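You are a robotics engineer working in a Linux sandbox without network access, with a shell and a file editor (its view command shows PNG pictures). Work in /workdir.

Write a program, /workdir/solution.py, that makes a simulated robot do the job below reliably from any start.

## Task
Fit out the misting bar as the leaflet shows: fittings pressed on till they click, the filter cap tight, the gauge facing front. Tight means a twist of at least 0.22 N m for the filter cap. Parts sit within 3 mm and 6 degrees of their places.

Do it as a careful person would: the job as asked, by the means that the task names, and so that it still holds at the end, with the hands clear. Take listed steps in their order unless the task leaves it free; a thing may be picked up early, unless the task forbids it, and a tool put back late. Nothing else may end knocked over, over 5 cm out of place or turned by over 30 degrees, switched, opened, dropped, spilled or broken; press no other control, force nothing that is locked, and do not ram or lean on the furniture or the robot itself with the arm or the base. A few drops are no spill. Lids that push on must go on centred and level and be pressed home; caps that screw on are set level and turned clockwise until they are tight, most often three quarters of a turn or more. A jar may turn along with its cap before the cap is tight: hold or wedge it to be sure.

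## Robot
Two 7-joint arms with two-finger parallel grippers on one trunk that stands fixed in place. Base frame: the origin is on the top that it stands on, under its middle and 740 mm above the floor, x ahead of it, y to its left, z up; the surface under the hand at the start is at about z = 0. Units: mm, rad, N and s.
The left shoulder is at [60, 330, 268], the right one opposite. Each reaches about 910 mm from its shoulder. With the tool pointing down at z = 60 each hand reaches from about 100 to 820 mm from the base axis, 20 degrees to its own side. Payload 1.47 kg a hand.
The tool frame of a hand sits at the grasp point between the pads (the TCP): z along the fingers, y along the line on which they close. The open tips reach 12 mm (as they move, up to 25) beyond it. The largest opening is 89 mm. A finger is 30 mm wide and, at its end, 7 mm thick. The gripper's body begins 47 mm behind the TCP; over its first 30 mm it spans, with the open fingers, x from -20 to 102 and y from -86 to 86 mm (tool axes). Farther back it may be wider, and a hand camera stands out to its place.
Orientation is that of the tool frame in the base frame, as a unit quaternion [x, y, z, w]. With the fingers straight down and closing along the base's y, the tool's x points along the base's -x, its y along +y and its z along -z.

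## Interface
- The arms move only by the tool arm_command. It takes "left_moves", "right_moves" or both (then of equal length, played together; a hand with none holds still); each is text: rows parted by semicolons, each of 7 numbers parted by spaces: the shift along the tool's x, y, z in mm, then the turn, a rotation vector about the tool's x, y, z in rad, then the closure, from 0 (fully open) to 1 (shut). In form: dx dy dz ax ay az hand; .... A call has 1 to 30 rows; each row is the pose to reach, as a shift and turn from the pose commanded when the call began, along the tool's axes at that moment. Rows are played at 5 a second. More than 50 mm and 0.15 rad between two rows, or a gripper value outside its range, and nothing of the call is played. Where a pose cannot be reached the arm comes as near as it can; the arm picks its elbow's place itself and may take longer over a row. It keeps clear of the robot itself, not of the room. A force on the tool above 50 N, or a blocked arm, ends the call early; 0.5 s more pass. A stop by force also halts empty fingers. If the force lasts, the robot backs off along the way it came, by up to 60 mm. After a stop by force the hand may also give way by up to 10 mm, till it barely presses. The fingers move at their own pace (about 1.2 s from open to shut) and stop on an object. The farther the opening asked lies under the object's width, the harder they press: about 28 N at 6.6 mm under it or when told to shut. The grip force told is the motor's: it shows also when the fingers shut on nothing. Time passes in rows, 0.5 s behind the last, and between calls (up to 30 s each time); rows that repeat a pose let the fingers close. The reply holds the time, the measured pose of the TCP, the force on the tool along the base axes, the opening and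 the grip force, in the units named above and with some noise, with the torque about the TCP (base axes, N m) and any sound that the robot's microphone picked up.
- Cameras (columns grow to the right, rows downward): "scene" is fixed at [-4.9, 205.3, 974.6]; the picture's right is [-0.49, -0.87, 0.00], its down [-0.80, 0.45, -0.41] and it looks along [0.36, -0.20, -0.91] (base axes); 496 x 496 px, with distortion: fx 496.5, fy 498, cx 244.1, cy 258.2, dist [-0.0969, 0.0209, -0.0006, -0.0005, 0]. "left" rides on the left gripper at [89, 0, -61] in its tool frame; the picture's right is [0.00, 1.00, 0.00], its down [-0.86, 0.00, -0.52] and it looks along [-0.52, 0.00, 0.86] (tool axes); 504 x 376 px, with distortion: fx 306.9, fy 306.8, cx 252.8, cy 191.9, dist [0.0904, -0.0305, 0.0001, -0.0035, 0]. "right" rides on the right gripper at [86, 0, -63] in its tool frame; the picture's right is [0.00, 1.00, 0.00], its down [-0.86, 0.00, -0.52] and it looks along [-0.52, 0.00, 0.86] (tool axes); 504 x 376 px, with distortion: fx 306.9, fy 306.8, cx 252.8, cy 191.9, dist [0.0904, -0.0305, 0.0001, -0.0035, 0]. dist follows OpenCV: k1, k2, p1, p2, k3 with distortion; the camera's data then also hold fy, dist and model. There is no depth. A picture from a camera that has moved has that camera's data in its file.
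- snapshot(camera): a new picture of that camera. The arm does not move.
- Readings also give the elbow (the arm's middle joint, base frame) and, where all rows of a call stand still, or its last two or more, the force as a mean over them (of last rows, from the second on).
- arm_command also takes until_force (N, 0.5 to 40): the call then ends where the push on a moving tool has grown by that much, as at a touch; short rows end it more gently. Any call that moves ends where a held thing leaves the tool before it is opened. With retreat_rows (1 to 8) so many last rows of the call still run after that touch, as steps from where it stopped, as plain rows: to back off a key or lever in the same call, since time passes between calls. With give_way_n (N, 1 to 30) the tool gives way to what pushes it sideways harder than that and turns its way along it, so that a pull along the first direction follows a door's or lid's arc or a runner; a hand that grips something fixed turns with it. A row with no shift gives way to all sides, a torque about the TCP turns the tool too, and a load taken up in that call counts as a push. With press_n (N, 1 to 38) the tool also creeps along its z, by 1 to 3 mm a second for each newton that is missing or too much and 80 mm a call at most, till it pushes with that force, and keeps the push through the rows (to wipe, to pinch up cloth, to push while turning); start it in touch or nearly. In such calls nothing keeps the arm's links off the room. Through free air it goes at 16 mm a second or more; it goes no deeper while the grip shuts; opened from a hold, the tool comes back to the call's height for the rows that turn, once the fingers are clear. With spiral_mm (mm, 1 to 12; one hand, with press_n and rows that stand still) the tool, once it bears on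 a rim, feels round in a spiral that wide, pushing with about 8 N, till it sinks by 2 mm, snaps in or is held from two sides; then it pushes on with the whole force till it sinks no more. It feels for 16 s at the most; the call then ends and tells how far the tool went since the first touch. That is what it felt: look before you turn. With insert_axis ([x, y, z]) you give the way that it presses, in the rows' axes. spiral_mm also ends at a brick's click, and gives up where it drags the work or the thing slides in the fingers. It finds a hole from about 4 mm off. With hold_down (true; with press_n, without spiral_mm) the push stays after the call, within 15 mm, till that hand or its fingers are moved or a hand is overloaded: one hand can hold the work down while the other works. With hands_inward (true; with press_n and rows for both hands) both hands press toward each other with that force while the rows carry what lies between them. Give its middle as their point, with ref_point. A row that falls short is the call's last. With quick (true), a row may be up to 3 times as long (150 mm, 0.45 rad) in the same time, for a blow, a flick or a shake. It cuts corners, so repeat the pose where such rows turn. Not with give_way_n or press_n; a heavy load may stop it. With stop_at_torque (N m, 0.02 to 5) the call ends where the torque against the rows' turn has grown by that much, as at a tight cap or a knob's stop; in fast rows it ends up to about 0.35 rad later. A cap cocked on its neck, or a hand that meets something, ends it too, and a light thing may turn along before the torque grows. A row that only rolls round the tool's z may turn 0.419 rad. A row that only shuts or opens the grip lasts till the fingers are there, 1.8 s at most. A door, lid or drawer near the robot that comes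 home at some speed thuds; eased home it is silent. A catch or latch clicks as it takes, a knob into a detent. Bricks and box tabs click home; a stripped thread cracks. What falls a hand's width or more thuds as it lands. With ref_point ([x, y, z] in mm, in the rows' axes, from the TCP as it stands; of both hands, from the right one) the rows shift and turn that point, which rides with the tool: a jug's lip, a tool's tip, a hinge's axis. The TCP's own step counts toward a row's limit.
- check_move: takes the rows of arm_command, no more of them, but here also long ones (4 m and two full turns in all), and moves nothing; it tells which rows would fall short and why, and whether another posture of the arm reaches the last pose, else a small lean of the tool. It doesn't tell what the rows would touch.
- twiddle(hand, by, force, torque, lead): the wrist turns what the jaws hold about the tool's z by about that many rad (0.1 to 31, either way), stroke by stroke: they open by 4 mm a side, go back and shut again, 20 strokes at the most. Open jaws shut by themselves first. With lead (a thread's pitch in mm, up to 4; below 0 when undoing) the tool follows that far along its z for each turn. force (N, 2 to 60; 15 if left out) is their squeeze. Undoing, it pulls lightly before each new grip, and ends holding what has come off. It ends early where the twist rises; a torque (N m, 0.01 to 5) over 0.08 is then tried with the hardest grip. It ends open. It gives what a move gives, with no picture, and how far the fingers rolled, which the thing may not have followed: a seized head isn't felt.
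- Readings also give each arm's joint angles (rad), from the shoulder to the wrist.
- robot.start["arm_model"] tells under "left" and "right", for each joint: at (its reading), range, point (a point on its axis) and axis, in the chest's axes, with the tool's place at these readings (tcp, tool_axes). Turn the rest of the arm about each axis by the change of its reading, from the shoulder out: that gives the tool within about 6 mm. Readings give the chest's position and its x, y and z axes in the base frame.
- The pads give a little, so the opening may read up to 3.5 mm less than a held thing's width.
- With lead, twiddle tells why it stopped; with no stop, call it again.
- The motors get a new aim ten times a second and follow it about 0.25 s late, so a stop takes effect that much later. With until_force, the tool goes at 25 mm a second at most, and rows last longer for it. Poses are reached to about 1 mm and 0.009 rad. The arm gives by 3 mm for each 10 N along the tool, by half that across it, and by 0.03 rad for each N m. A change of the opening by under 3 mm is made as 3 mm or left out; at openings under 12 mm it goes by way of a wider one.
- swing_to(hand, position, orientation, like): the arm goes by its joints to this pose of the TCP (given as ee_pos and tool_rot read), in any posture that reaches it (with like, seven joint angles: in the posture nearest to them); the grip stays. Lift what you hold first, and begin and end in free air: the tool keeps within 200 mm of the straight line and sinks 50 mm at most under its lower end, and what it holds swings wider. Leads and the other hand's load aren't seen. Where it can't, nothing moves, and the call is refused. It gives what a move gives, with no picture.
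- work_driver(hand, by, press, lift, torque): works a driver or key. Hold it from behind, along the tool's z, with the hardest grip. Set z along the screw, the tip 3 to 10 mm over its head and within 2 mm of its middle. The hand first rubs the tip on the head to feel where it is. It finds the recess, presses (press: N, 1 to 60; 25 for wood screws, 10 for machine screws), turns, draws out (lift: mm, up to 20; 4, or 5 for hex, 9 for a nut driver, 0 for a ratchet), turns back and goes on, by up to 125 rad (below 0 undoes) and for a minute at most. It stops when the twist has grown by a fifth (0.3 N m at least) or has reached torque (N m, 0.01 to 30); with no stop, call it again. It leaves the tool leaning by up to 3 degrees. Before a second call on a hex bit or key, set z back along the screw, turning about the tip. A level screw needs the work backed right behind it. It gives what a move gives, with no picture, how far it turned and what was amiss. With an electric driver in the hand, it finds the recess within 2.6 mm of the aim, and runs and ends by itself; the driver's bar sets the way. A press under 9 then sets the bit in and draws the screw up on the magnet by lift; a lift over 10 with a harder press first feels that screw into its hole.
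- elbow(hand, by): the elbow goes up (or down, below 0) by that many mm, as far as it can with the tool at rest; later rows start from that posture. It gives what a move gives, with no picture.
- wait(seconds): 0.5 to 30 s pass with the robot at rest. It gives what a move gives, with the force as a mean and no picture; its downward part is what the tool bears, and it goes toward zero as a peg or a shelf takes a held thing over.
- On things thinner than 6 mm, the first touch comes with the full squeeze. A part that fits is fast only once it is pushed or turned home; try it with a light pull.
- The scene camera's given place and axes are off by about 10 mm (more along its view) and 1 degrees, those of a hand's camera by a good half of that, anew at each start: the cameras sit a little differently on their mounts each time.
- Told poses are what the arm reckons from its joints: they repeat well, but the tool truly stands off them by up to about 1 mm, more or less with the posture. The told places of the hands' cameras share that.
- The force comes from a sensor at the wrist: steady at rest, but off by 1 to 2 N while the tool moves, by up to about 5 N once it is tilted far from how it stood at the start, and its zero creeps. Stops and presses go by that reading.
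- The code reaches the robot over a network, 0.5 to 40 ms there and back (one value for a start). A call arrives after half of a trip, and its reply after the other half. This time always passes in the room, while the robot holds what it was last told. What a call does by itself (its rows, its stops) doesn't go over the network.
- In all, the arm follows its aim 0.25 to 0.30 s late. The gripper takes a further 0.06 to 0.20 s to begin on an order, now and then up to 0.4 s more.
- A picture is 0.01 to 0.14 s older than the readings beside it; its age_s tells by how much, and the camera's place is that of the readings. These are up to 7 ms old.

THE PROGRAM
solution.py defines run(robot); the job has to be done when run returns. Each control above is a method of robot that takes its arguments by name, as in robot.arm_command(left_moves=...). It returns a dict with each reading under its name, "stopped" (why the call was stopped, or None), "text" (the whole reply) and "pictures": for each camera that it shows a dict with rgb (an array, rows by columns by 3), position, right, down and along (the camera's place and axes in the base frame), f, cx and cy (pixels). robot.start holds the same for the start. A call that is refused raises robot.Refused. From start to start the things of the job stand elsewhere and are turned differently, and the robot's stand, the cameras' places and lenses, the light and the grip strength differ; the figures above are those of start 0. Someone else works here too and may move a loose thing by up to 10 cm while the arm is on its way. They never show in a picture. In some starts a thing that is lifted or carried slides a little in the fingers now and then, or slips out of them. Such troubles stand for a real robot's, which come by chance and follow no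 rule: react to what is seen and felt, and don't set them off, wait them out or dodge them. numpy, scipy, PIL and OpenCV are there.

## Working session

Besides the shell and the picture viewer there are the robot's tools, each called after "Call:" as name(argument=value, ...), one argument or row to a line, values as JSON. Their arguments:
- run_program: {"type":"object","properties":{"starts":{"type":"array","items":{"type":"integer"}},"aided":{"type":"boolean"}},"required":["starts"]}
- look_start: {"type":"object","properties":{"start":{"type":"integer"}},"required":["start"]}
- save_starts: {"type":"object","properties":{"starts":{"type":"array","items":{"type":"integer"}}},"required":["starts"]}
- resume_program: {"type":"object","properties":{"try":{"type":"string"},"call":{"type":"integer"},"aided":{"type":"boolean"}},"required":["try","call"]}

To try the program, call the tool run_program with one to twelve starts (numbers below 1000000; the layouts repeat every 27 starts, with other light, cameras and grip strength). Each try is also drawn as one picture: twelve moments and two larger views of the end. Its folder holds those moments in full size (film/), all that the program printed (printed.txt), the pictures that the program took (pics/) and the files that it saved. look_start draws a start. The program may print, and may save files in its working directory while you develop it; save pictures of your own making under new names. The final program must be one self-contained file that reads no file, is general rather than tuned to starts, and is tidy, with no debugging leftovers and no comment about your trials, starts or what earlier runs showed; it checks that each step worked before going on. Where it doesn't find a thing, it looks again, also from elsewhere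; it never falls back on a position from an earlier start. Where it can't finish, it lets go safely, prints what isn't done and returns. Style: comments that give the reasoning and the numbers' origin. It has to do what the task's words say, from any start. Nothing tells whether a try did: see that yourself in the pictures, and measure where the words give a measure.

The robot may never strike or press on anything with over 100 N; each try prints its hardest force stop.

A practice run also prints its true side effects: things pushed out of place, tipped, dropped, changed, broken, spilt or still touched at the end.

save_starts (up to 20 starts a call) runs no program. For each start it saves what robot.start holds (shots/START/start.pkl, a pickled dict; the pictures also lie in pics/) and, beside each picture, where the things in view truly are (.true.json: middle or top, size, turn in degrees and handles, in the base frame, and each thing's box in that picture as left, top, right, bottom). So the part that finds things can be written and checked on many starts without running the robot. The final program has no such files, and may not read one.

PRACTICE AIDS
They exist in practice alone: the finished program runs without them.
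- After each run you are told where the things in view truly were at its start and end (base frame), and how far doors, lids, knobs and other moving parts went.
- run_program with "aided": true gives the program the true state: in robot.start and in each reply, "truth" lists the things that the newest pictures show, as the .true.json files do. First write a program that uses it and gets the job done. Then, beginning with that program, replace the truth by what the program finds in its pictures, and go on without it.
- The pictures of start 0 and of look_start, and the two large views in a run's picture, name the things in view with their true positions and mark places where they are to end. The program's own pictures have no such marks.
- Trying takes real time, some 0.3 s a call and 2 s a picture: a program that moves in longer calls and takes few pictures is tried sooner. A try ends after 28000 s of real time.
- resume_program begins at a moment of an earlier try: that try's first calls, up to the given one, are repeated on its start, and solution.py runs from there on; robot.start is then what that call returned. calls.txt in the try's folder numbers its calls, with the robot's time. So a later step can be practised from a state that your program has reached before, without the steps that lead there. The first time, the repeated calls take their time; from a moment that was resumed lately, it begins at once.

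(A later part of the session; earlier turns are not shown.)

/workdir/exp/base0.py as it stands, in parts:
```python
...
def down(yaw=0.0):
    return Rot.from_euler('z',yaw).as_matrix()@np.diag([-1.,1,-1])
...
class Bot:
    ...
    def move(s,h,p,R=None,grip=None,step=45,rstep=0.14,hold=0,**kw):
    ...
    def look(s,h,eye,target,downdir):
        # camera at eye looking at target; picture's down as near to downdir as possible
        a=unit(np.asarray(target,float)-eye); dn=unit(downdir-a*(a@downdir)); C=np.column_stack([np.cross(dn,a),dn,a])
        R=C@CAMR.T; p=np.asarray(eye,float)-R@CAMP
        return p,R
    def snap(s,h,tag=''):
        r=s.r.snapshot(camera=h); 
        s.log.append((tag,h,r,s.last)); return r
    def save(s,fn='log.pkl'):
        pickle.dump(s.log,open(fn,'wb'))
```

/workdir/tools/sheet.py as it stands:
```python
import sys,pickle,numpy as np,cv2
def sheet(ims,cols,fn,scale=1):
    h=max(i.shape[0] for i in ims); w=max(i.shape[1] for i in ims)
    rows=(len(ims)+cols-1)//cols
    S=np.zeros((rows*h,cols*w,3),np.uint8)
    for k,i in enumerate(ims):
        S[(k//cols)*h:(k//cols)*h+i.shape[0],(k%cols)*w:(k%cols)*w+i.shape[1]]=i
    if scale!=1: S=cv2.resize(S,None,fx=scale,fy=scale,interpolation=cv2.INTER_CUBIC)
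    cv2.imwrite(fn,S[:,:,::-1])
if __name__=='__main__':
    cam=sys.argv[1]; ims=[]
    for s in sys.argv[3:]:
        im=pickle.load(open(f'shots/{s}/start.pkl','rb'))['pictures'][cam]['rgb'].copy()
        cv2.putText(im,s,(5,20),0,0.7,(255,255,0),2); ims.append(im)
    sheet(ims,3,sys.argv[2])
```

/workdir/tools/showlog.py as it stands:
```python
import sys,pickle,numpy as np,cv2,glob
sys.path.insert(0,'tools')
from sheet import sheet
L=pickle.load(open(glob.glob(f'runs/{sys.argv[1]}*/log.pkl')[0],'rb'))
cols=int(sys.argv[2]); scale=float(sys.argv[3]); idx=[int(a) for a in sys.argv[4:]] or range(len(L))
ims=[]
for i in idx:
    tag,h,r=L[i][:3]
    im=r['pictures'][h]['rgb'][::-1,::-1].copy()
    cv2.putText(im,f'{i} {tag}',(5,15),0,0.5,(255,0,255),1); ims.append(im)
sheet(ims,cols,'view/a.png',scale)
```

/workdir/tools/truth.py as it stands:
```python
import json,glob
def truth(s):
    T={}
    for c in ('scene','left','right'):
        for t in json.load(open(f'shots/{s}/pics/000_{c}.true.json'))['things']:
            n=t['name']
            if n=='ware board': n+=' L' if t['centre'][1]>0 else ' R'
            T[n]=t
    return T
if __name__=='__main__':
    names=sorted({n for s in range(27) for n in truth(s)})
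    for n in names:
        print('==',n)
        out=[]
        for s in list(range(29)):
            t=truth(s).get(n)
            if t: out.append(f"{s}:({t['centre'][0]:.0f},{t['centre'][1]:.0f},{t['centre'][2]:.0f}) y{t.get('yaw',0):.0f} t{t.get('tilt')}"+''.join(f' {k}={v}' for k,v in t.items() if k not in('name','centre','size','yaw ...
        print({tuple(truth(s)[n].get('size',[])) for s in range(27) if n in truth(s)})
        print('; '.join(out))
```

Call:
run_program(
  starts=[0],
)

```text
start 0: the program ran to its end; ended at 65 s after 59 calls; force stops 0; side effects: none; picture: runs/006_start0/film.png
truly, at the start (base frame, mm): misting bar stand middle [277.0, -33.0, 37.0], turned 179.0 degrees; filter screen middle [267.0, -199.0, 34.0], turned 42.0 degrees; red riser pipe middle [332.0, 173.0, 14.0], turned -149.0 degrees; red mist nozzle middle [323.0, 242.0, 18.0], turned -90.0 degrees; yellow riser pipe middle [390.0, 290.0, 61.0], turned -90.0 degrees; yellow mist nozzle middle [467.0, 238.0, 9.0], turned 13.0 degrees; green riser pipe middle [390.0, 350.0, 74.0], turned -90.0 degrees; green mist nozzle middle [317.0, 316.0, 18.0], turned 132.0 degrees; filter cap middle [300.0, -348.0, 22.0], turned -96.0 degrees; pressure gauge middle [379.0, -357.0, 47.0], turned -96.0 degrees; end stopper middle [224.0, -357.0, 20.0], turned -29.0 degrees; tap grip middle [415.0, 152.0, 8.0], turned -116.0 degrees; hose coupling middle [173.0, 258.0, 13.0], turned -177.0 degrees; leaflet middle [568.0, -20.0, 133.0], turned -85.0 degrees; ware board middle [310.0, 290.0, 13.0], turned -90.0 degrees
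truly, at the end (base frame, mm): misting bar stand middle [277.0, -33.0, 37.0], turned 179.0 degrees; filter screen middle [267.0, -199.0, 34.0], turned 42.0 degrees; red riser pipe middle [344.0, 161.0, 14.0], turned -70.0 degrees; red mist nozzle middle [344.0, 213.0, 18.0], turned -96.0 degrees; yellow riser pipe middle [418.0, 262.0, 61.0], turned -86.0 degrees; yellow mist nozzle middle [467.0, 237.0, 9.0], turned 4.0 degrees; green mist nozzle middle [337.0, 309.0, 18.0], turned 125.0 degrees; filter cap middle [300.0, -348.0, 22.0], turned -96.0 degrees; pressure gauge middle [379.0, -357.0, 47.0], turned -96.0 degrees; end stopper middle [224.0, -357.0, 20.0], turned -29.0 degrees; hose coupling middle [173.0, 258.0, 13.0], turned -177.0 degrees; ware board middle [338.0, 270.0, 13.0], turned -96.0 degrees; ware board middle [305.0, -303.0, 13.0], turned -96.0 degrees; tea towel middle [283.0, -554.0, 18.0], its own corners [[276.0, -541.0, 1.0], [230.0, -646.0, 5.0], [239.0, -639.0, 14.0], [391.0, -478.0, 1.0]], 30% lying open; leaflet middle [585.0, -20.0, 133.0], turned -89.0 degrees
 [-0.176, 0.719, 1.576, 1.948, -0.716, 1.751, -3.061]
top [360.     6.45 128.35] [-0.6   0.35 -0.25] [-0.038, 1.094, 1.489, 1.747, -1.07, 1.923, -3.058]
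top [280.     6.45 128.35] [ 0.   -0.25  0.75] [-0.04, 1.079, 1.555, 1.915, -0.979, 1.887, -2.875]
top [200.     6.45 128.35] [-0.2  -0.35 -0.15] [0.023, 1.073, 1.593, 2.028, -0.89, 1.843, -2.695]
side [200.   -85.06 134.93] [0.   0.86 0.27] [-1.031, 1.58, 1.991, 2.875, -1.234, 1.456, -2.852]
side [280.   -85.06 134.93] [ 0.6  -1.34 -0.13] [-1.049, 1.585, 1.908, 2.702, -1.295, 1.484, -3.037]
side [360.   -85.06 134.93] [-30.8    1.16   0.97] [-0.82, 2.056, 2.002, 2.557, -1.527, 1.967, -3.065]
screen [ 267.  -212.8  116.3] [ 50.2 108.1  16.4] [-0.895, 2.066, 1.997, 2.621, -1.499, 1.986, -3.065]
screen [ 296.07 -188.42  102.33] [-0.97  0.02  0.87] [-1.025, 1.602, 1.81, 2.445, -1.058, 1.909, -1.965]
cap [ 332.67 -348.     83.48] [ 0.63 -0.1  -0.88] [-1.557, 1.696, 1.784, 2.45, -1.169, 2.021, -2.143]
stopper [ 257.36 -376.26   65.45] [-0.16  0.66  0.05] [-2.03, 1.705, 1.689, 2.653, -1.089, 1.913, -1.888]
gauge [ 351.27 -354.09  133.66] [-0.57  0.29 -0.76] [-2.068, 1.744, 1.995, 2.944, -1.459, 1.63, -2.19]
gauge [ 372.1  -345.05  137.3 ] [0.5  0.25 0.6 ] [-1.721, 1.398, 2.0, 2.66, -1.253, 1.681, -1.124]
gauge [ 381.91 -329.27  133.66] [-0.11  0.07  0.14] [-1.504, 1.093, 1.92, 2.525, -1.147, 1.672, -0.405]
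gauge [ 418.58 -361.16  128.35] [ 0.22 -0.24 -0.85] [-1.297, 1.485, 1.77, 1.995, -0.998, 2.039, -2.194]
all [327.6  260.   304.54] [ 0.2  -0.1  -0.14] [1.414, -0.625, -0.946, 2.098, -0.227, 1.826, -2.492]
risers [339.14 320.   172.94] [-0.14 -0.1   0.26] [0.836, -1.267, -0.794, 2.95, -0.988, 1.161, -2.375]
rednoz [363.49 242.    71.36] [-0.19 -0.8   1.94] [2.084, -0.524, -1.834, 2.327, -0.37, 1.211, -2.567]
redriser [367.07 152.75  67.36] [-0.47 -0.35  0.44] [2.548, -0.696, -1.93, 2.136, -0.555, 1.365, -2.679]
tap [420.7  152.    82.79] [-0.8   0.5  -0.49] [2.131, -0.387, -1.684, 2.435, -0.56, 0.764, -2.276]
tap [455.49 152.    61.36] [ 0.61 -0.5   0.74] [2.601, -0.813, -2.094, 1.866, -0.456, 1.34, -2.41]
side [277.    35.06 134.93] [ 0.6   0.34 -0.03] [2.196, -1.178, -1.288, 2.616, -1.155, 1.127, -3.021]
side [370.    35.06 134.93] [-12.2   -1.06   0.47] [2.513, -2.018, -1.134, 2.389, -1.613, 1.946, -3.06]
side [194.63  26.25 137.62] [-0.13  0.15 -0.72] [2.552, -1.641, -1.196, 2.646, -1.326, 1.66, -2.817]
coupling [165.97 218.12  66.36] [-0.77  0.58 -0.56] [2.426, -1.44, -1.351, 2.857, -1.108, 1.974, -2.704]
```

```bash
cd /workdir && python3 tools/showlog.py 006 4 1 0 1 2 3 4 5 6 7 8 9 10 11 12 13 14 15; cp view/a.png view/b.png;  python3 tools/showlog.py 006 4 1 16 17 18 19 20 21 22 23 24 25
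```

```text
(no output)
```

View /workdir/runs/006_start0/film.png

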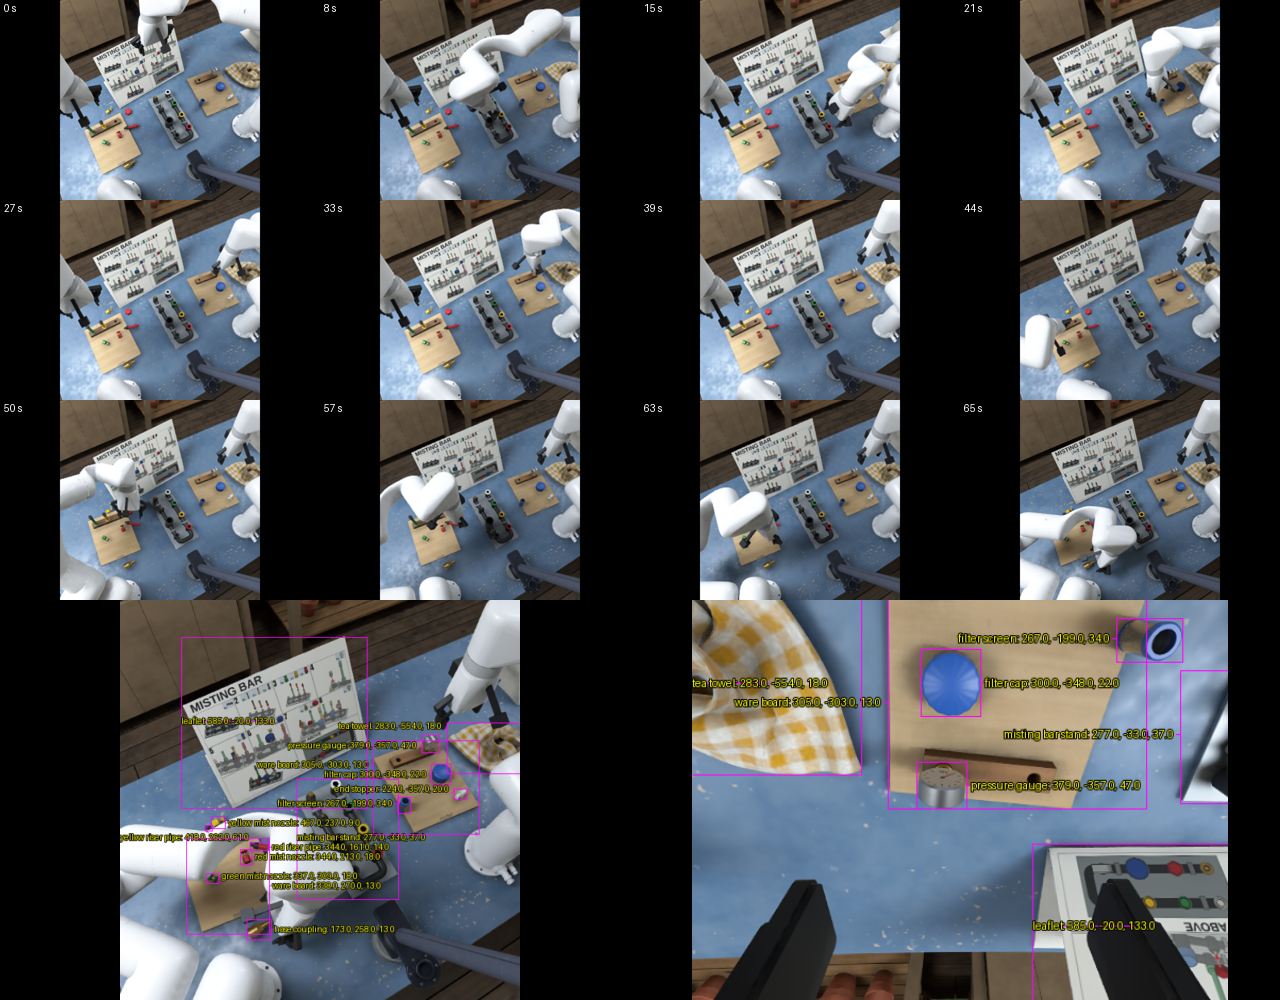

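View /workdir/view/b.png

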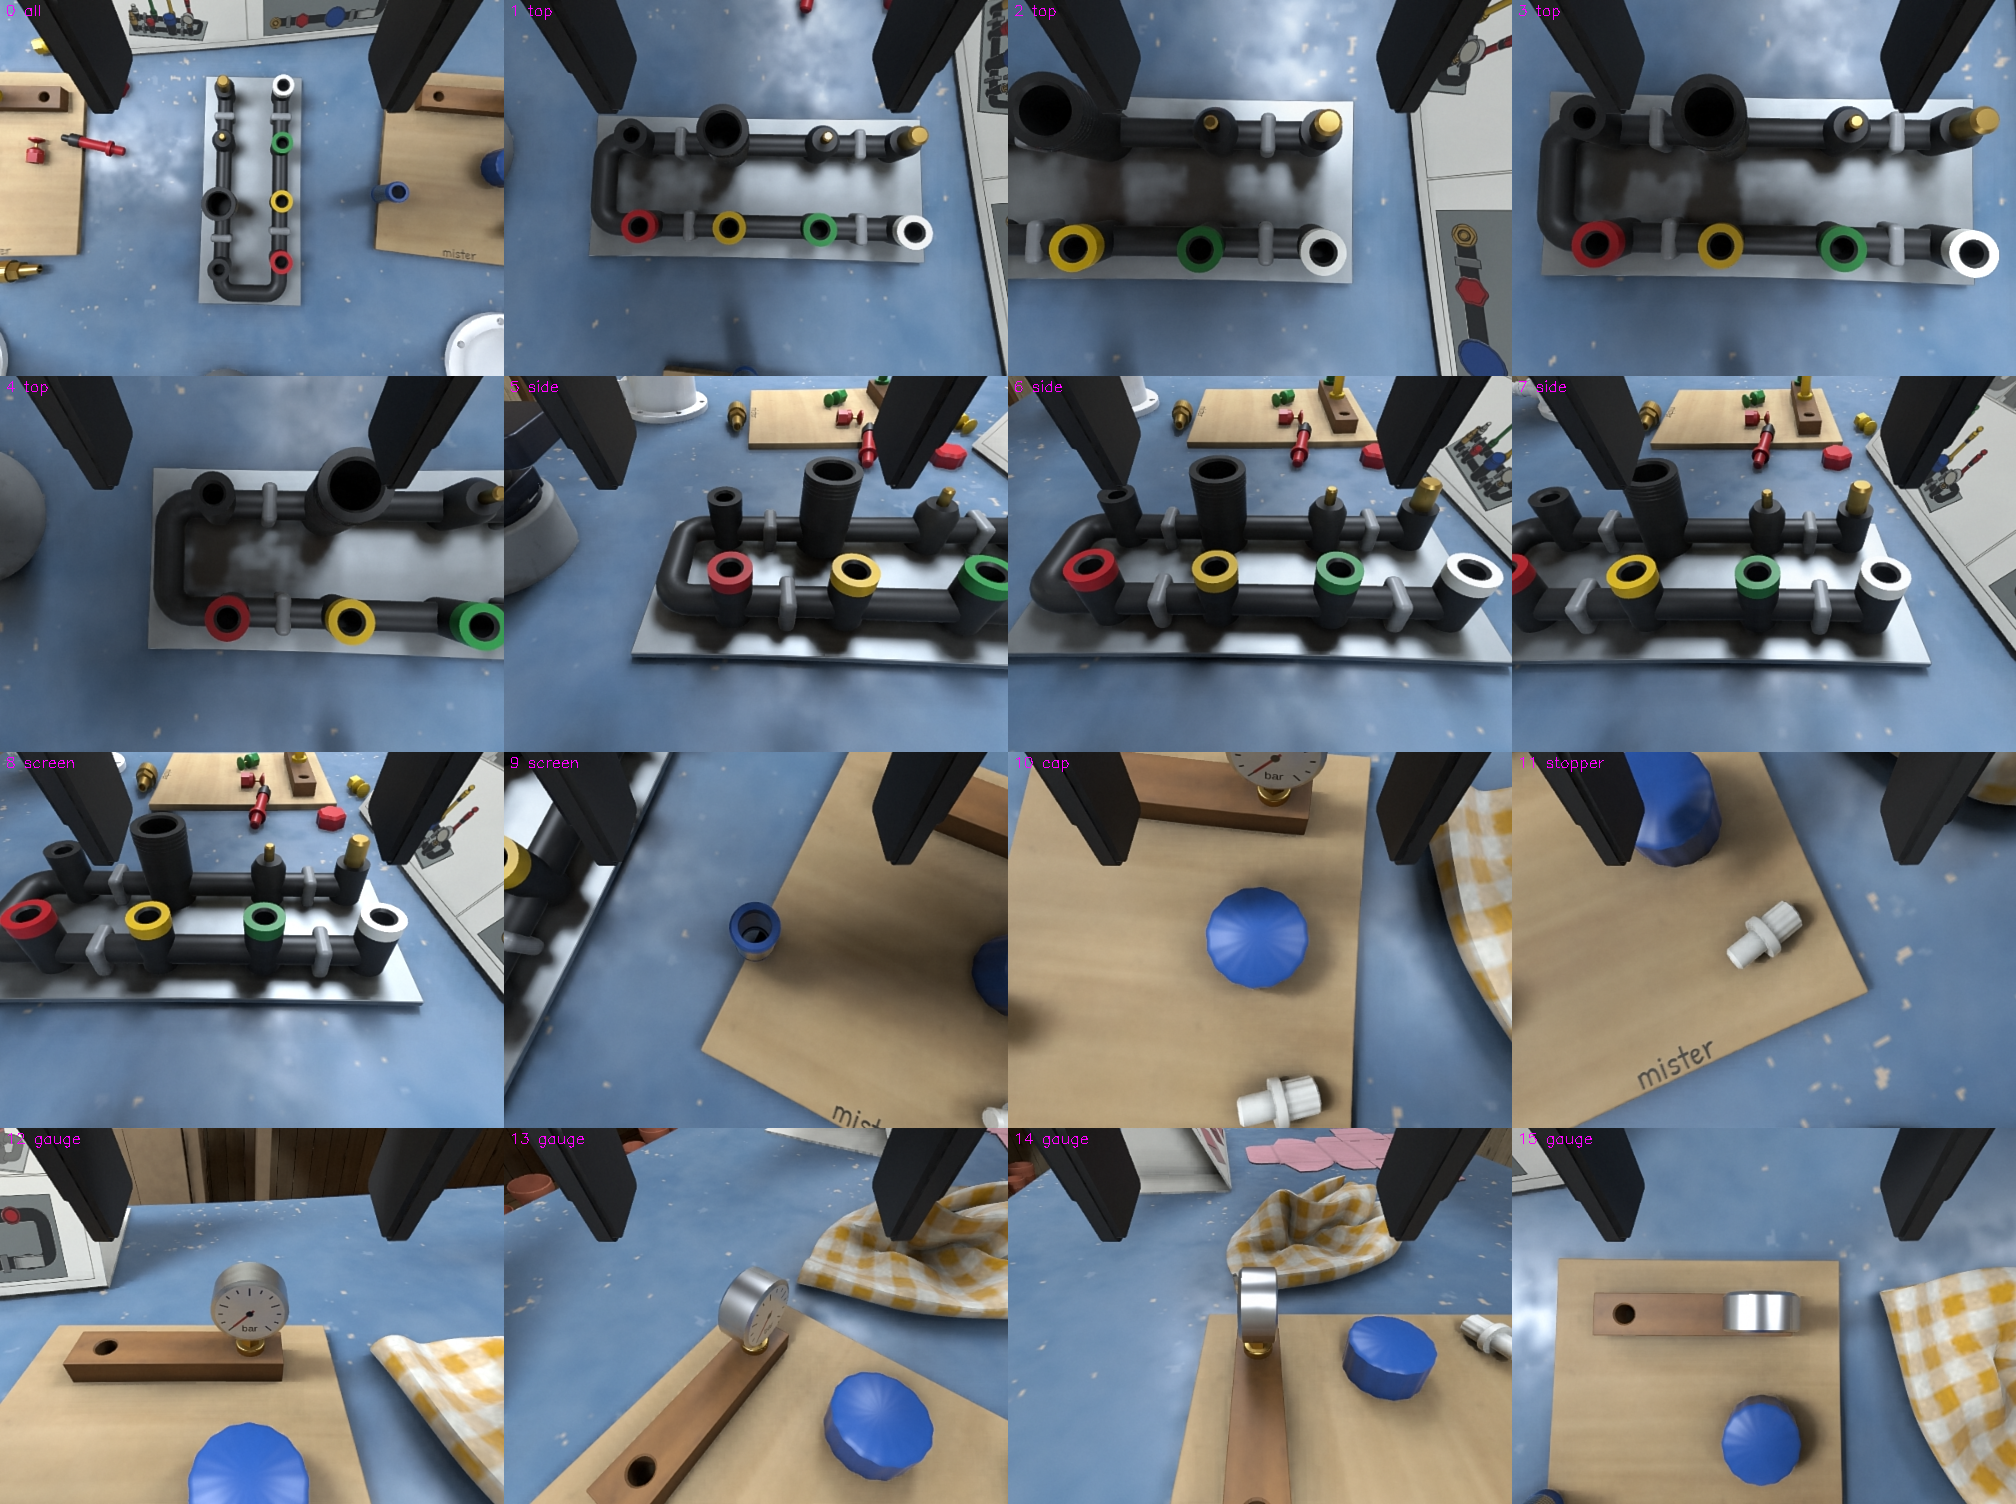

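View /workdir/view/a.png

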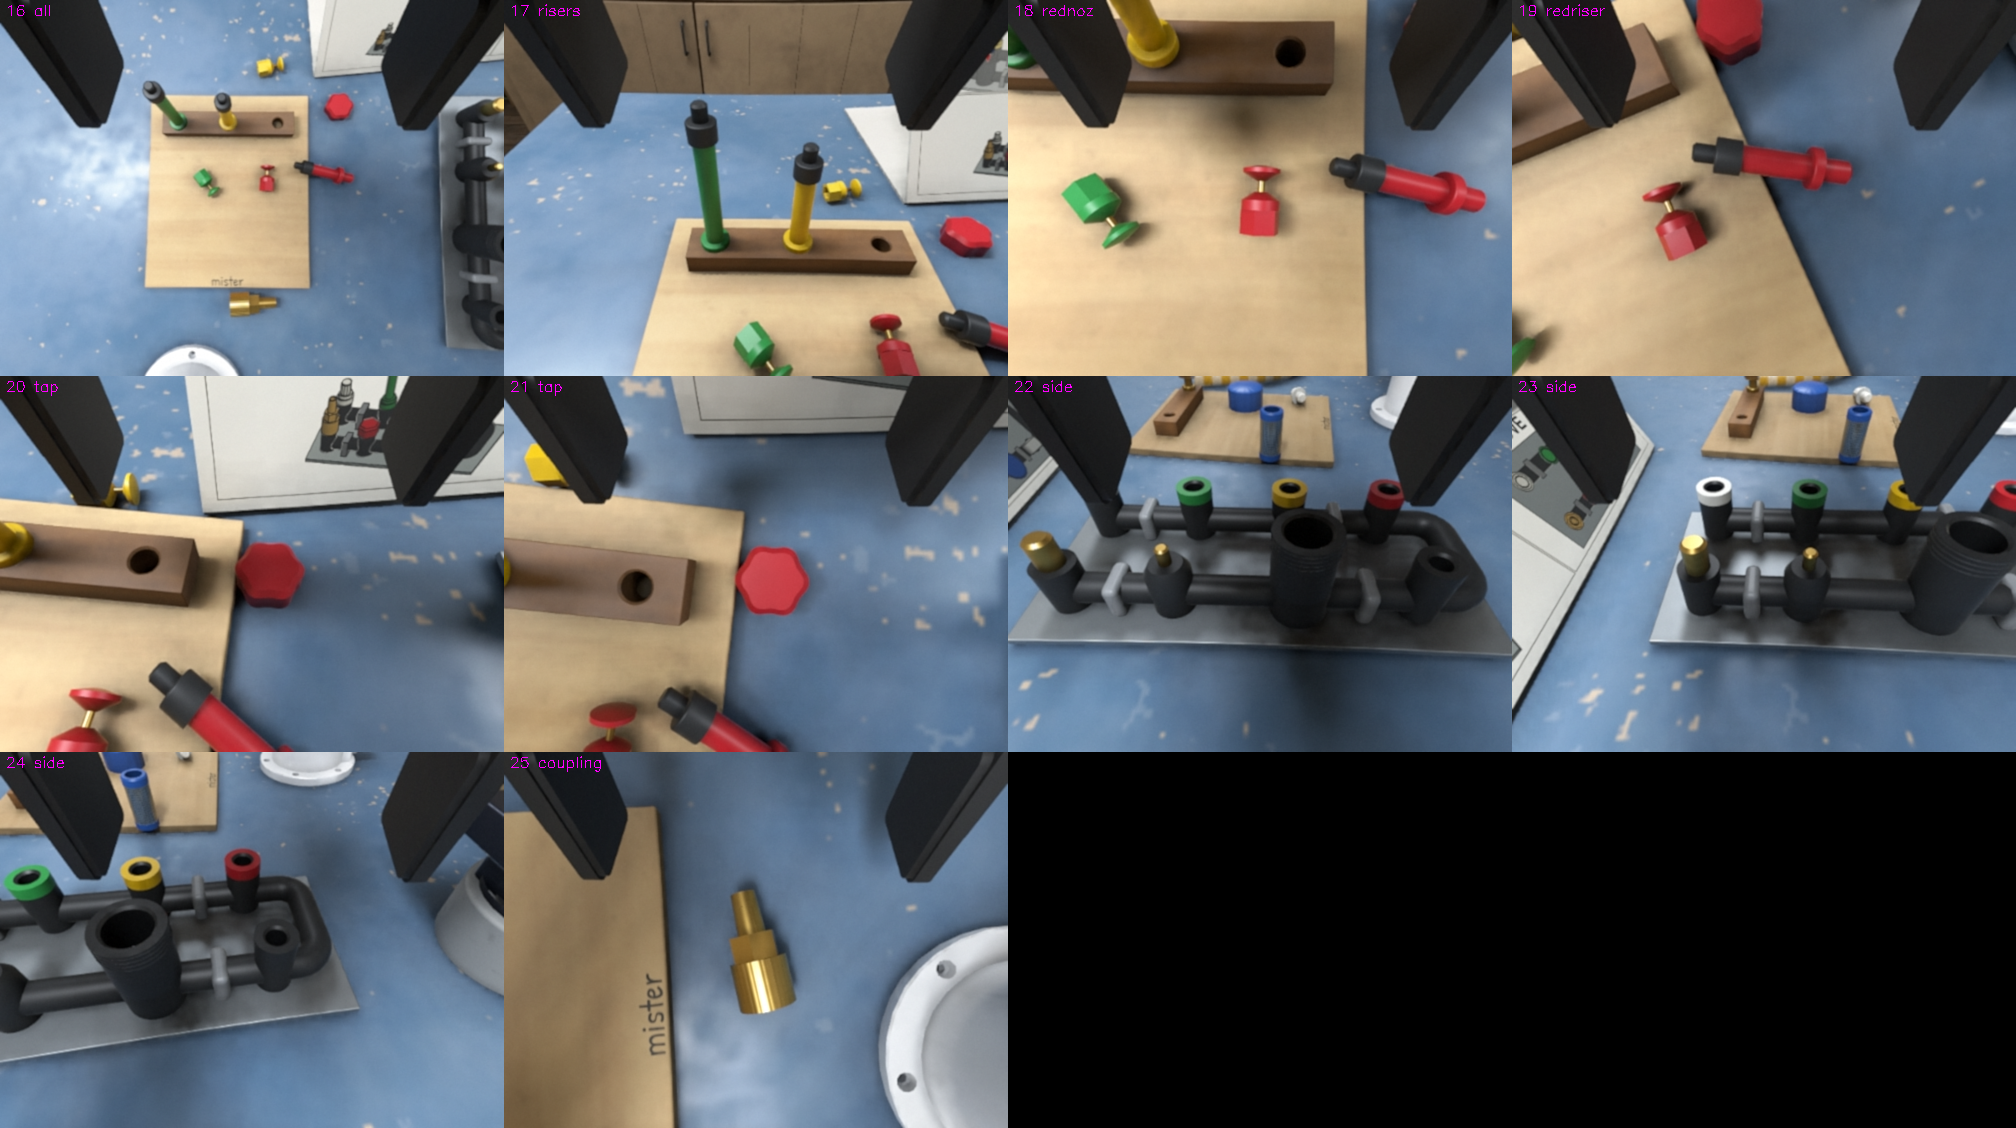

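```bash
cd /workdir
cat > exp/e3.py <<'E'
def run(robot):
    b=Bot(robot)
    b.move('left',[300,200,380],down(-np.pi/2+0.0))
    P=np.array([300,200,380.])
    # horizontal camera looking along +y, picture upright
    def cam(eye,tgt,tag):
        p,R=b.look('right',np.array(eye,float),tgt,np.array([0,0,1.]))
        try:
            r=robot.swing_to(hand='right',position=list(p),orientation=list(Rot.from_matrix(R).as_quat())); b.last=r
        except robot.Refused as e: print('refused',e)
        b.move('right',p,R,hold=2); print(tag,p,b.last['right_ee_pos'],b.last['right_joint angles']); b.snap('right',tag)
    b.move('right',[330,-100,420])
    cam([300,-170,440],[300,200,480],'front far')
    cam([300,-50,400],[300,200,425],'front')
    for g in (0.25,0.5,0.65,0.8,1.0):
        b.move('left',P,grip=g,hold=6); b.snap('right','g%.2f'%g); b.snap('left','g%.2f'%g); print(g,b.last['left_finger_gap'],b.last['left_gripper_force'])
    b.move('left',P,down(np.pi/2-0.0) if False else down(-np.pi),hold=2); b.snap('right','side shut')
    b.move('left',P,grip=0,hold=6); b.snap('right','side open'); b.snap('left','open')
    cam([300,-170,440],[300,200,480],'side far')
    b.move('left',P,down(-1.5*np.pi),hold=2); b.snap('right','back far')
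    cam([300,0,375],[300,200,390],'back near')
    b.move('left',P,grip=0.8,hold=6); b.snap('right','back near')
    b.move('left',P,down(-1.25*np.pi),grip=0.5,hold=6); b.snap('right','diag near')
    b.move('left',P,down(-np.pi),grip=0.8,hold=6); b.snap('right','side near')
    for args in ({'left_moves':'0 0 300 0 0 0 0'},{'left_moves':'200 130 360 0 0 0 0'},{'left_moves':'-190 -130 360 0 0 0 0'}):
        r=robot.check_move(**args); print({k:v for k,v in r.items()})
    b.save()
E
cat exp/base0.py exp/e3.py > solution.py
```

```text
(no output)
```

Call:
run_program(
  starts=[0],
)

```text
start 0: the program ran to its end; ended at 44 s after 45 calls; force stops 0; side effects: none; picture: runs/007_start0/film.png
truly, at the start (base frame, mm): misting bar stand middle [277.0, -33.0, 37.0], turned 179.0 degrees; filter screen middle [267.0, -199.0, 34.0], turned 42.0 degrees; red riser pipe middle [332.0, 173.0, 14.0], turned -149.0 degrees; red mist nozzle middle [323.0, 242.0, 18.0], turned -90.0 degrees; yellow riser pipe middle [390.0, 290.0, 61.0], turned -90.0 degrees; yellow mist nozzle middle [467.0, 238.0, 9.0], turned 13.0 degrees; green riser pipe middle [390.0, 350.0, 74.0], turned -90.0 degrees; green mist nozzle middle [317.0, 316.0, 18.0], turned 132.0 degrees; filter cap middle [300.0, -348.0, 22.0], turned -96.0 degrees; pressure gauge middle [379.0, -357.0, 47.0], turned -96.0 degrees; end stopper middle [224.0, -357.0, 20.0], turned -29.0 degrees; tap grip middle [415.0, 152.0, 8.0], turned -116.0 degrees; hose coupling middle [173.0, 258.0, 13.0], turned -177.0 degrees; leaflet middle [568.0, -20.0, 133.0], turned -85.0 degrees; ware board middle [310.0, 290.0, 13.0], turned -90.0 degrees
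truly, at the end (base frame, mm): misting bar stand middle [277.0, -33.0, 37.0], turned 179.0 degrees; filter screen middle [267.0, -199.0, 34.0], turned 42.0 degrees; red riser pipe middle [332.0, 173.0, 14.0], turned -149.0 degrees; red mist nozzle middle [323.0, 242.0, 18.0], turned -90.0 degrees; yellow riser pipe middle [390.0, 290.0, 61.0], turned -90.0 degrees; green riser pipe middle [390.0, 350.0, 74.0], turned -90.0 degrees; green mist nozzle middle [317.0, 316.0, 18.0], turned 132.0 degrees; filter cap middle [300.0, -348.0, 22.0], turned -96.0 degrees; pressure gauge middle [379.0, -357.0, 47.0], turned -96.0 degrees; end stopper middle [224.0, -357.0, 20.0], turned -29.0 degrees; tap grip middle [415.0, 152.0, 8.0], turned -116.0 degrees; hose coupling middle [173.0, 258.0, 13.0], turned -177.0 degrees; ware board middle [310.0, 290.0, 13.0], turned -90.0 degrees; leaflet middle [568.0, -20.0, 133.0], turned -85.0 degrees
front far [300.   -77.04 492.63] [300.6, -77.6, 492.4] [0.14, -0.805, 0.009, 2.361, 1.134, 1.443, 1.644]
front [300.    43.38 451.88] [299.8, 43.4, 451.9] [0.206, -0.682, 0.328, 2.372, 1.354, 1.117, 1.628]
0.25 66.9 0.2
0.5 44.0 0.1
0.65 30.8 0.0
0.8 17.9 0.1
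1.0 0.0 22.6
side far [300.   -77.04 492.63] [299.6, -76.6, 492.6] [0.155, -0.805, 0.003, 2.36, 1.129, 1.436, 1.651]
back near [300.    94.64 424.55] [300.2, 94.8, 424.4] [0.209, -0.571, 0.483, 2.328, 1.419, 0.967, 1.606]
{'stopped': None, 'text': "left hand would fall short: row 1 (row 1: the arm would meet the robot's body; short by 243.0 mm and 0.0 rad; another posture of the arm reaches the last pose)", 'left hand would fall short': "row 1 (row 1: the arm would meet the robot's body; short by 243.0 mm and 0.0 rad; another posture of the arm reaches the last pose)", 'pictures': {}}
{'stopped': None, 'text': "left hand would fall short: row 1 (row 1: the arm would meet the robot's body; short by 432.0 mm and 0.0 rad; another posture of the arm reaches the last pose)", 'left hand would fall short': "row 1 (row 1: the arm would meet the robot's body; short by 432.0 mm and 0.0 rad; another posture of the arm reaches the last pose)", 'pictures': {}}
{'stopped': None, 'text': 'every row is in reach', 'every row is in reach': '', 'pictures': {}}
```

```bash
cd /workdir && python3 tools/showlog.py 007 4 1 0 1 4 8 10 12 13 15 16 17 18 19 20 14 7 11
```

```text
(no output)
```

View /workdir/view/a.png

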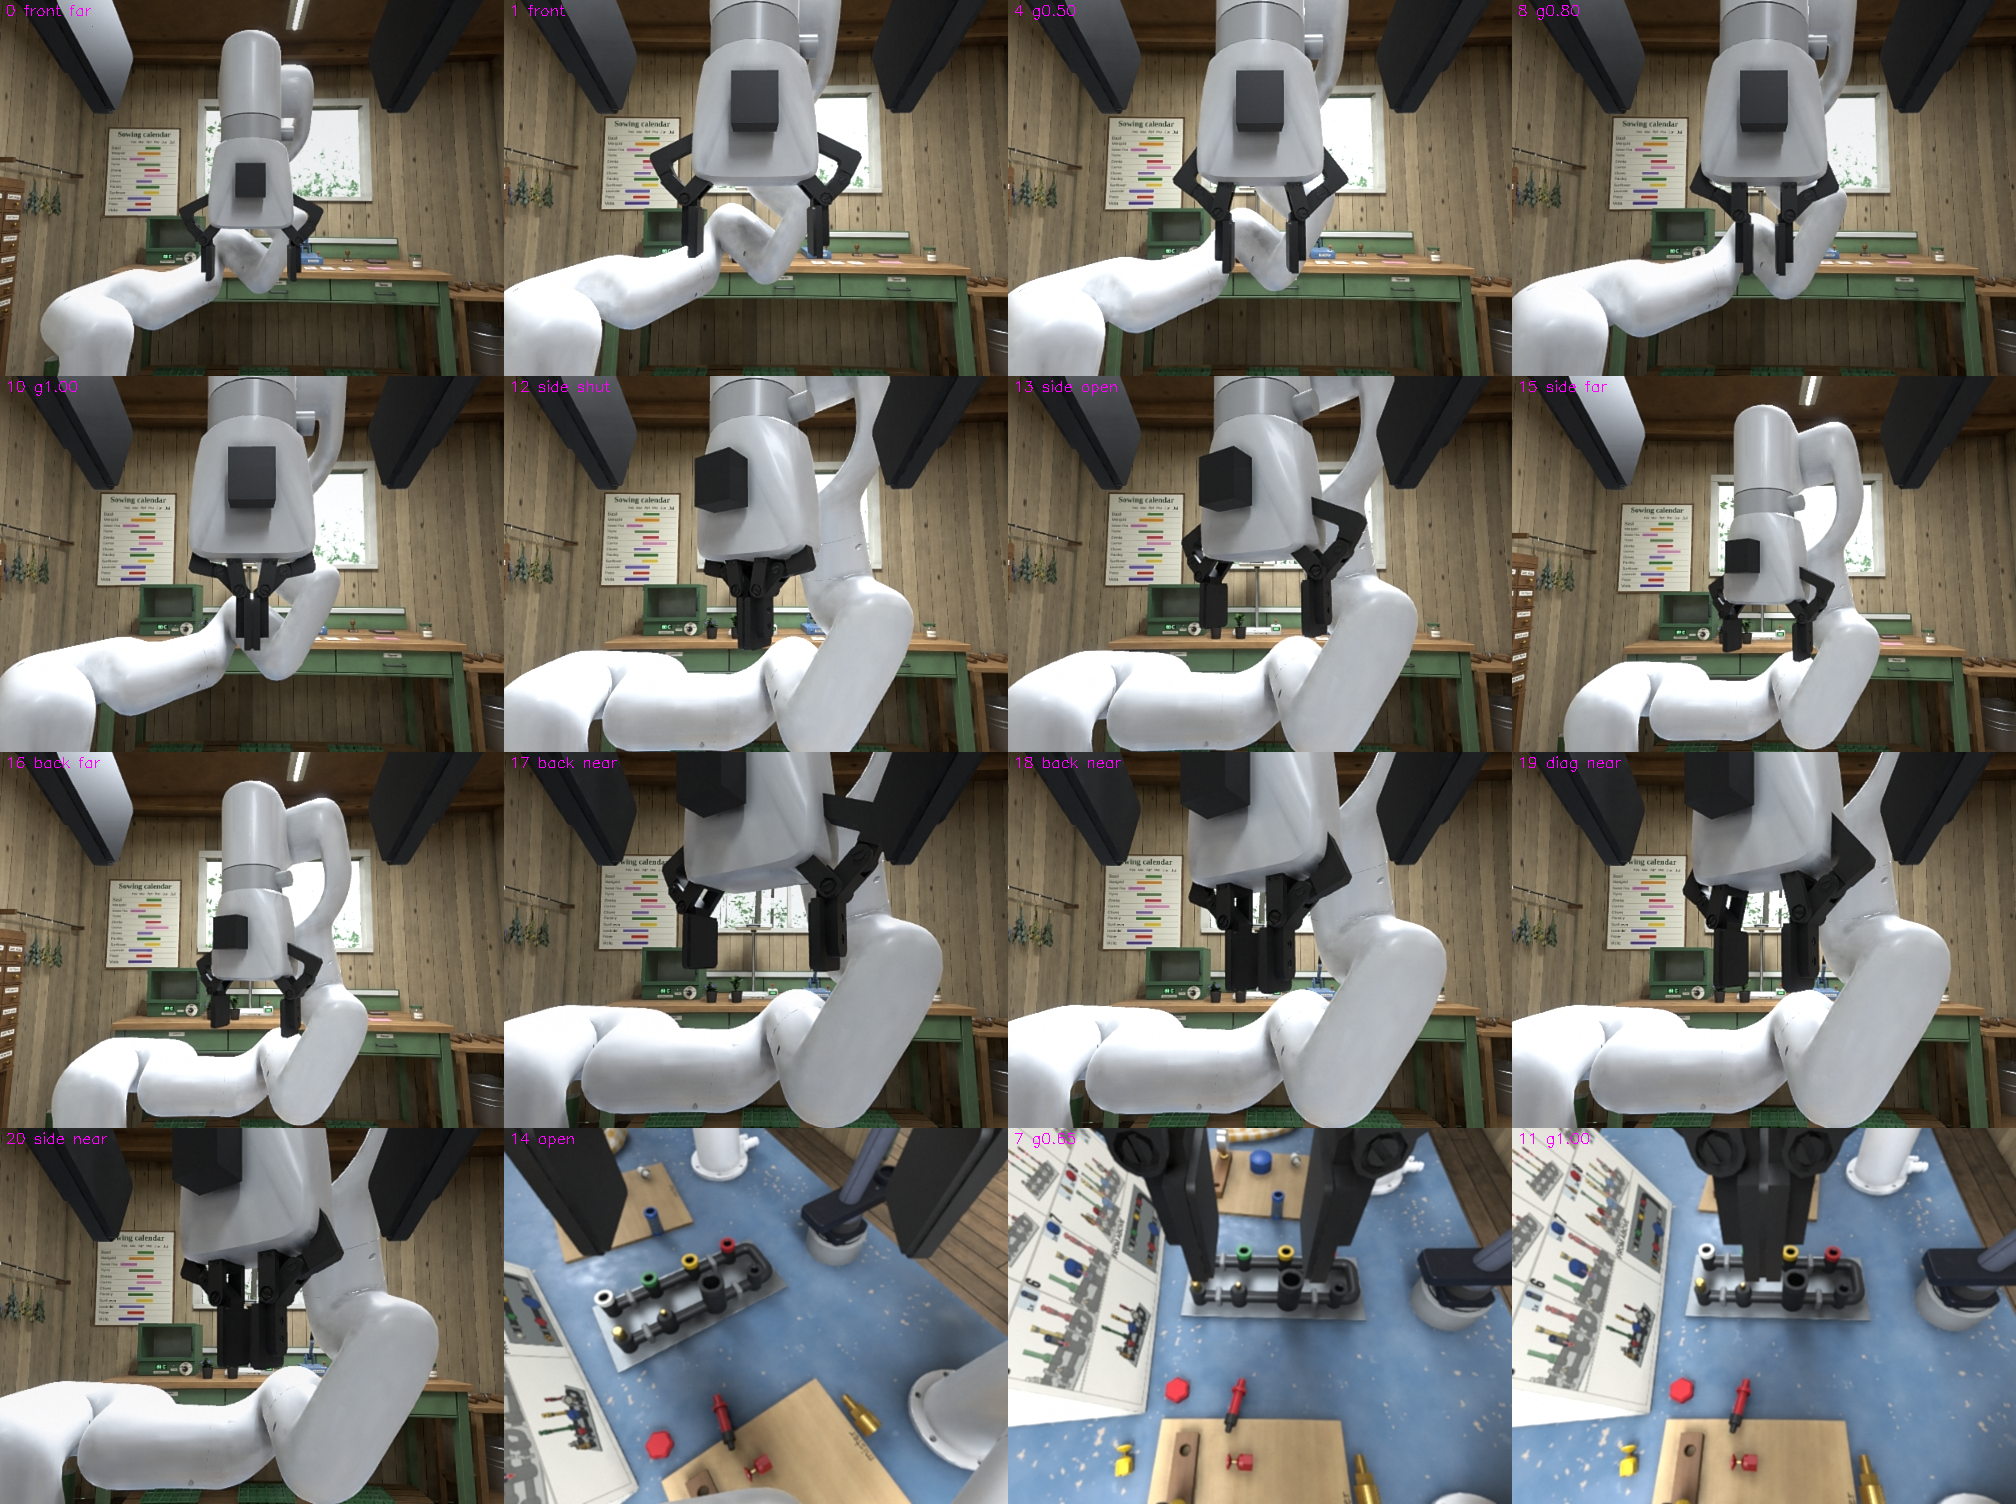

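```bash
cd /workdir && cat > tools/ba.py <<'E'
import sys,pickle,glob,numpy as np,cv2
from scipy.spatial.transform import Rotation as Rot
from scipy.optimize import least_squares
np.set_printoptions(precision=2, suppress=True, linewidth=170)
def load(run): return pickle.load(open(glob.glob(f'/workdir/runs/{run}*/log.pkl')[0],'rb'))
class V:
    def __init__(s,pic,corr=np.zeros(6)):
        s.pic=pic; s.rgb=pic['rgb']; s.K=np.array([[pic['f'],0,pic['cx']],[0,pic['fy'],pic['cy']],[0,0,1]]); s.D=np.array(pic['dist'],float)
        s.R0=Rot.from_matrix(np.column_stack([pic['right'],pic['down'],pic['along']])).as_matrix(); s.p0=np.array(pic['position'],float); s.set(corr)
    def set(s,c):
        s.R=s.R0@Rot.from_rotvec(c[3:]).as_matrix(); s.p=s.p0+s.R0@c[:3]
    def proj(s,P):
        q=(np.asarray(P,float).reshape(-1,3)-s.p)@s.R
        return cv2.projectPoints(q,np.zeros(3),np.zeros(3),s.K,s.D)[0][:,0]
    def rays(s,uv):
        n=cv2.undistortPoints(np.asarray(uv,float).reshape(-1,1,2),s.K,s.D)[:,0]
        d=np.c_[n,np.ones(len(n))]@s.R.T; return d/np.linalg.norm(d,axis=1)[:,None]
    def onz(s,uv,z):
        d=s.rays(uv); return s.p+d*((z-s.p[2])/d[:,2])[:,None]
def calib(views):
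    sift=cv2.SIFT_create(contrastThreshold=0.02)
    F=[]
    for v in views:
        g=cv2.cvtColor(v.rgb,cv2.COLOR_RGB2GRAY); k,d=sift.detectAndCompute(g,None); F.append((np.array([a.pt for a in k])-0.25,d))
    M=[]
    for i in range(len(views)):
        for j in range(i):
            if np.linalg.norm(views[i].p-views[j].p)<30: continue
            m=[(a.queryIdx,a.trainIdx) for a,b in cv2.BFMatcher().knnMatch(F[i][1],F[j][1],k=2) if a.distance<0.7*b.distance]
            if len(m)>=4:
                m=np.array(m); M.append((i,j,F[i][0][m[:,0]],F[j][0][m[:,1]]))
    def res(c,full=False):
        for v in views: v.set(c*[1,1,1,.01,.01,.01])
        out=[];PP=[]
        for i,j,a,b in M:
            da,db=views[i].rays(a),views[j].rays(b); n=np.cross(da,db); nn=np.linalg.norm(n,axis=1); base=views[j].p-views[i].p
            ta=np.einsum('ij,ij->i',np.cross(base,db),n)/nn**2; tb=np.einsum('ij,ij->i',np.cross(base,da),n)/nn**2
            out.append((n@base)/nn/np.hypot(ta,tb)*307); PP.append(views[i].p+da*ta[:,None])
        return (np.concatenate(out),np.vstack(PP)) if full else np.concatenate(out+[c*0.05])
    c=np.zeros(6)
    for fs in (3,1,0.4): c=least_squares(res,c,loss='cauchy',f_scale=fs).x
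    r,P=res(c,True); ok=abs(r)<1
    print('corr',c,'n',len(r),'inl',ok.sum(),'rms',r[ok].std(), 'z hist',np.histogram(P[ok,2],np.arange(-4,14))[0])
    return c*[1,1,1,.01,.01,.01]
if __name__=='__main__':
    L=load('006')
    cr=calib([V(l[2]['pictures']['right']) for l in L[:16]])
    cl=calib([V(l[2]['pictures']['left']) for l in L[20:]]+[V(l[2]['pictures']['left']) for l in L[16:18]])
    pickle.dump({'right':cr,'left':cl},open('/workdir/view/corr0.pkl','wb'))
E
python3 tools/ba.py
```

```text
corr [-2.82  2.11 11.79  0.7   1.23  0.54] n 2347 inl 430 rms 0.42326999184908926 z hist [10  9  6  5  7  9 10  7  8 11 15  8  2  6  2  3 10]
corr [ 3.32 14.9   3.33  2.35 -0.4  -1.41] n 383 inl 83 rms 0.42977274473383453 z hist [0 0 2 1 8 7 4 7 1 0 0 2 2 4 1 0 1]
```

```bash
cd /workdir && cat > tools/m1.py <<'E'
import sys; sys.path.insert(0,'tools')
from ba import *
L=load('006')
VR=[V(l[2]['pictures']['right']) for l in L[:9]]
VL=[V(L[i][2]['pictures']['left']) for i in (22,23,24)]+[V(l[2]['pictures']['left']) for l in load('007') if l[1]=='left'][-2:]
def circle(c,r,n=48):
    a=np.arange(n)*2*np.pi/n; return np.asarray(c,float)+np.c_[r*np.cos(a),r*np.sin(a),0*a]
def bore(v,P):
    # dark hole nearest to the projected point, wholly surrounded by bright ring
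    uv=v.proj(P)[0]; val=v.rgb.max(2).astype(np.float32)
    big=cv2.resize(val,None,fx=4,fy=4,interpolation=cv2.INTER_CUBIC)
    s=307/np.linalg.norm(P-v.p)
    n,lab,st,ce=cv2.connectedComponentsWithStats((big<85).astype(np.uint8))
    best=None
    for k in range(1,n):
        c=(ce[k]+.5)/4-.5; a=st[k,4]/16/s/s
        if 40<a<260 and np.linalg.norm(c-uv)<12*s and st[k,4]>0.65*st[k,2]*st[k,3] and 10<c[0]<494: best=c
    return best
P0=np.array([[402,-66,46],[342,-67,46],[267,-68,46],[197,-69,46.]])
obs=[]
for cam,VV in enumerate((VR,VL)):
  for i,v in enumerate(VV):
    for k in range(4):
        c=bore(v,P0[k])
        if c is not None: obs.append((cam,v,k,c))
print(len(obs))
def res(x):
    for v in VR: v.set(x[:6]*[1,1,1,.01,.01,.01])
    for v in VL: v.set(x[6:12]*[1,1,1,.01,.01,.01])
    P=x[12:].reshape(4,3)
    return np.concatenate([v.proj(P[k])[0]-c for cam,v,k,c in obs]+[x[:12]*[.05,.05,.05,.3,.3,.3,.05,.05,.05,.3,.3,.3]])
r=least_squares(res,np.r_[np.zeros(12),P0.ravel()],loss='soft_l1',f_scale=0.7)
print(r.x[:6],r.x[6:12]); print(r.x[12:].reshape(4,3)); print(res(r.x)[:-12].reshape(-1,2).T)
pickle.dump({'right':r.x[:6]*[1,1,1,.01,.01,.01],'left':r.x[6:12]*[1,1,1,.01,.01,.01]},open('view/corr0.pkl','wb'))
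E
python3 tools/m1.py
```

```text
24
[-0.76 -1.74 -3.74 -0.65  0.46 -0.18] [ 1.4   8.59  5.81  0.63  0.31 -1.11]
[[396.71 -70.7   51.12]
 [354.18 -74.74  27.42]
 [256.72 -67.94  50.94]
 [186.68 -66.56  51.06]]
[[-0.2   1.64 -0.24 -0.33 -0.12 -0.67 -0.05  0.25 -0.31  0.61 -0.17 -0.05 -0.25 -0.    0.1  -0.11  0.15  0.18  0.17  0.17  0.06 -0.06  0.05 -0.03]
 [-0.03  0.19  0.09 -0.13 -0.11  0.21  0.04  0.11  0.01 -0.64  0.    0.15  0.12 -0.07 -0.22 -0.22  0.29  0.51 -0.04 -0.27  0.06 -0.01 -0.02 -0.04]]
```

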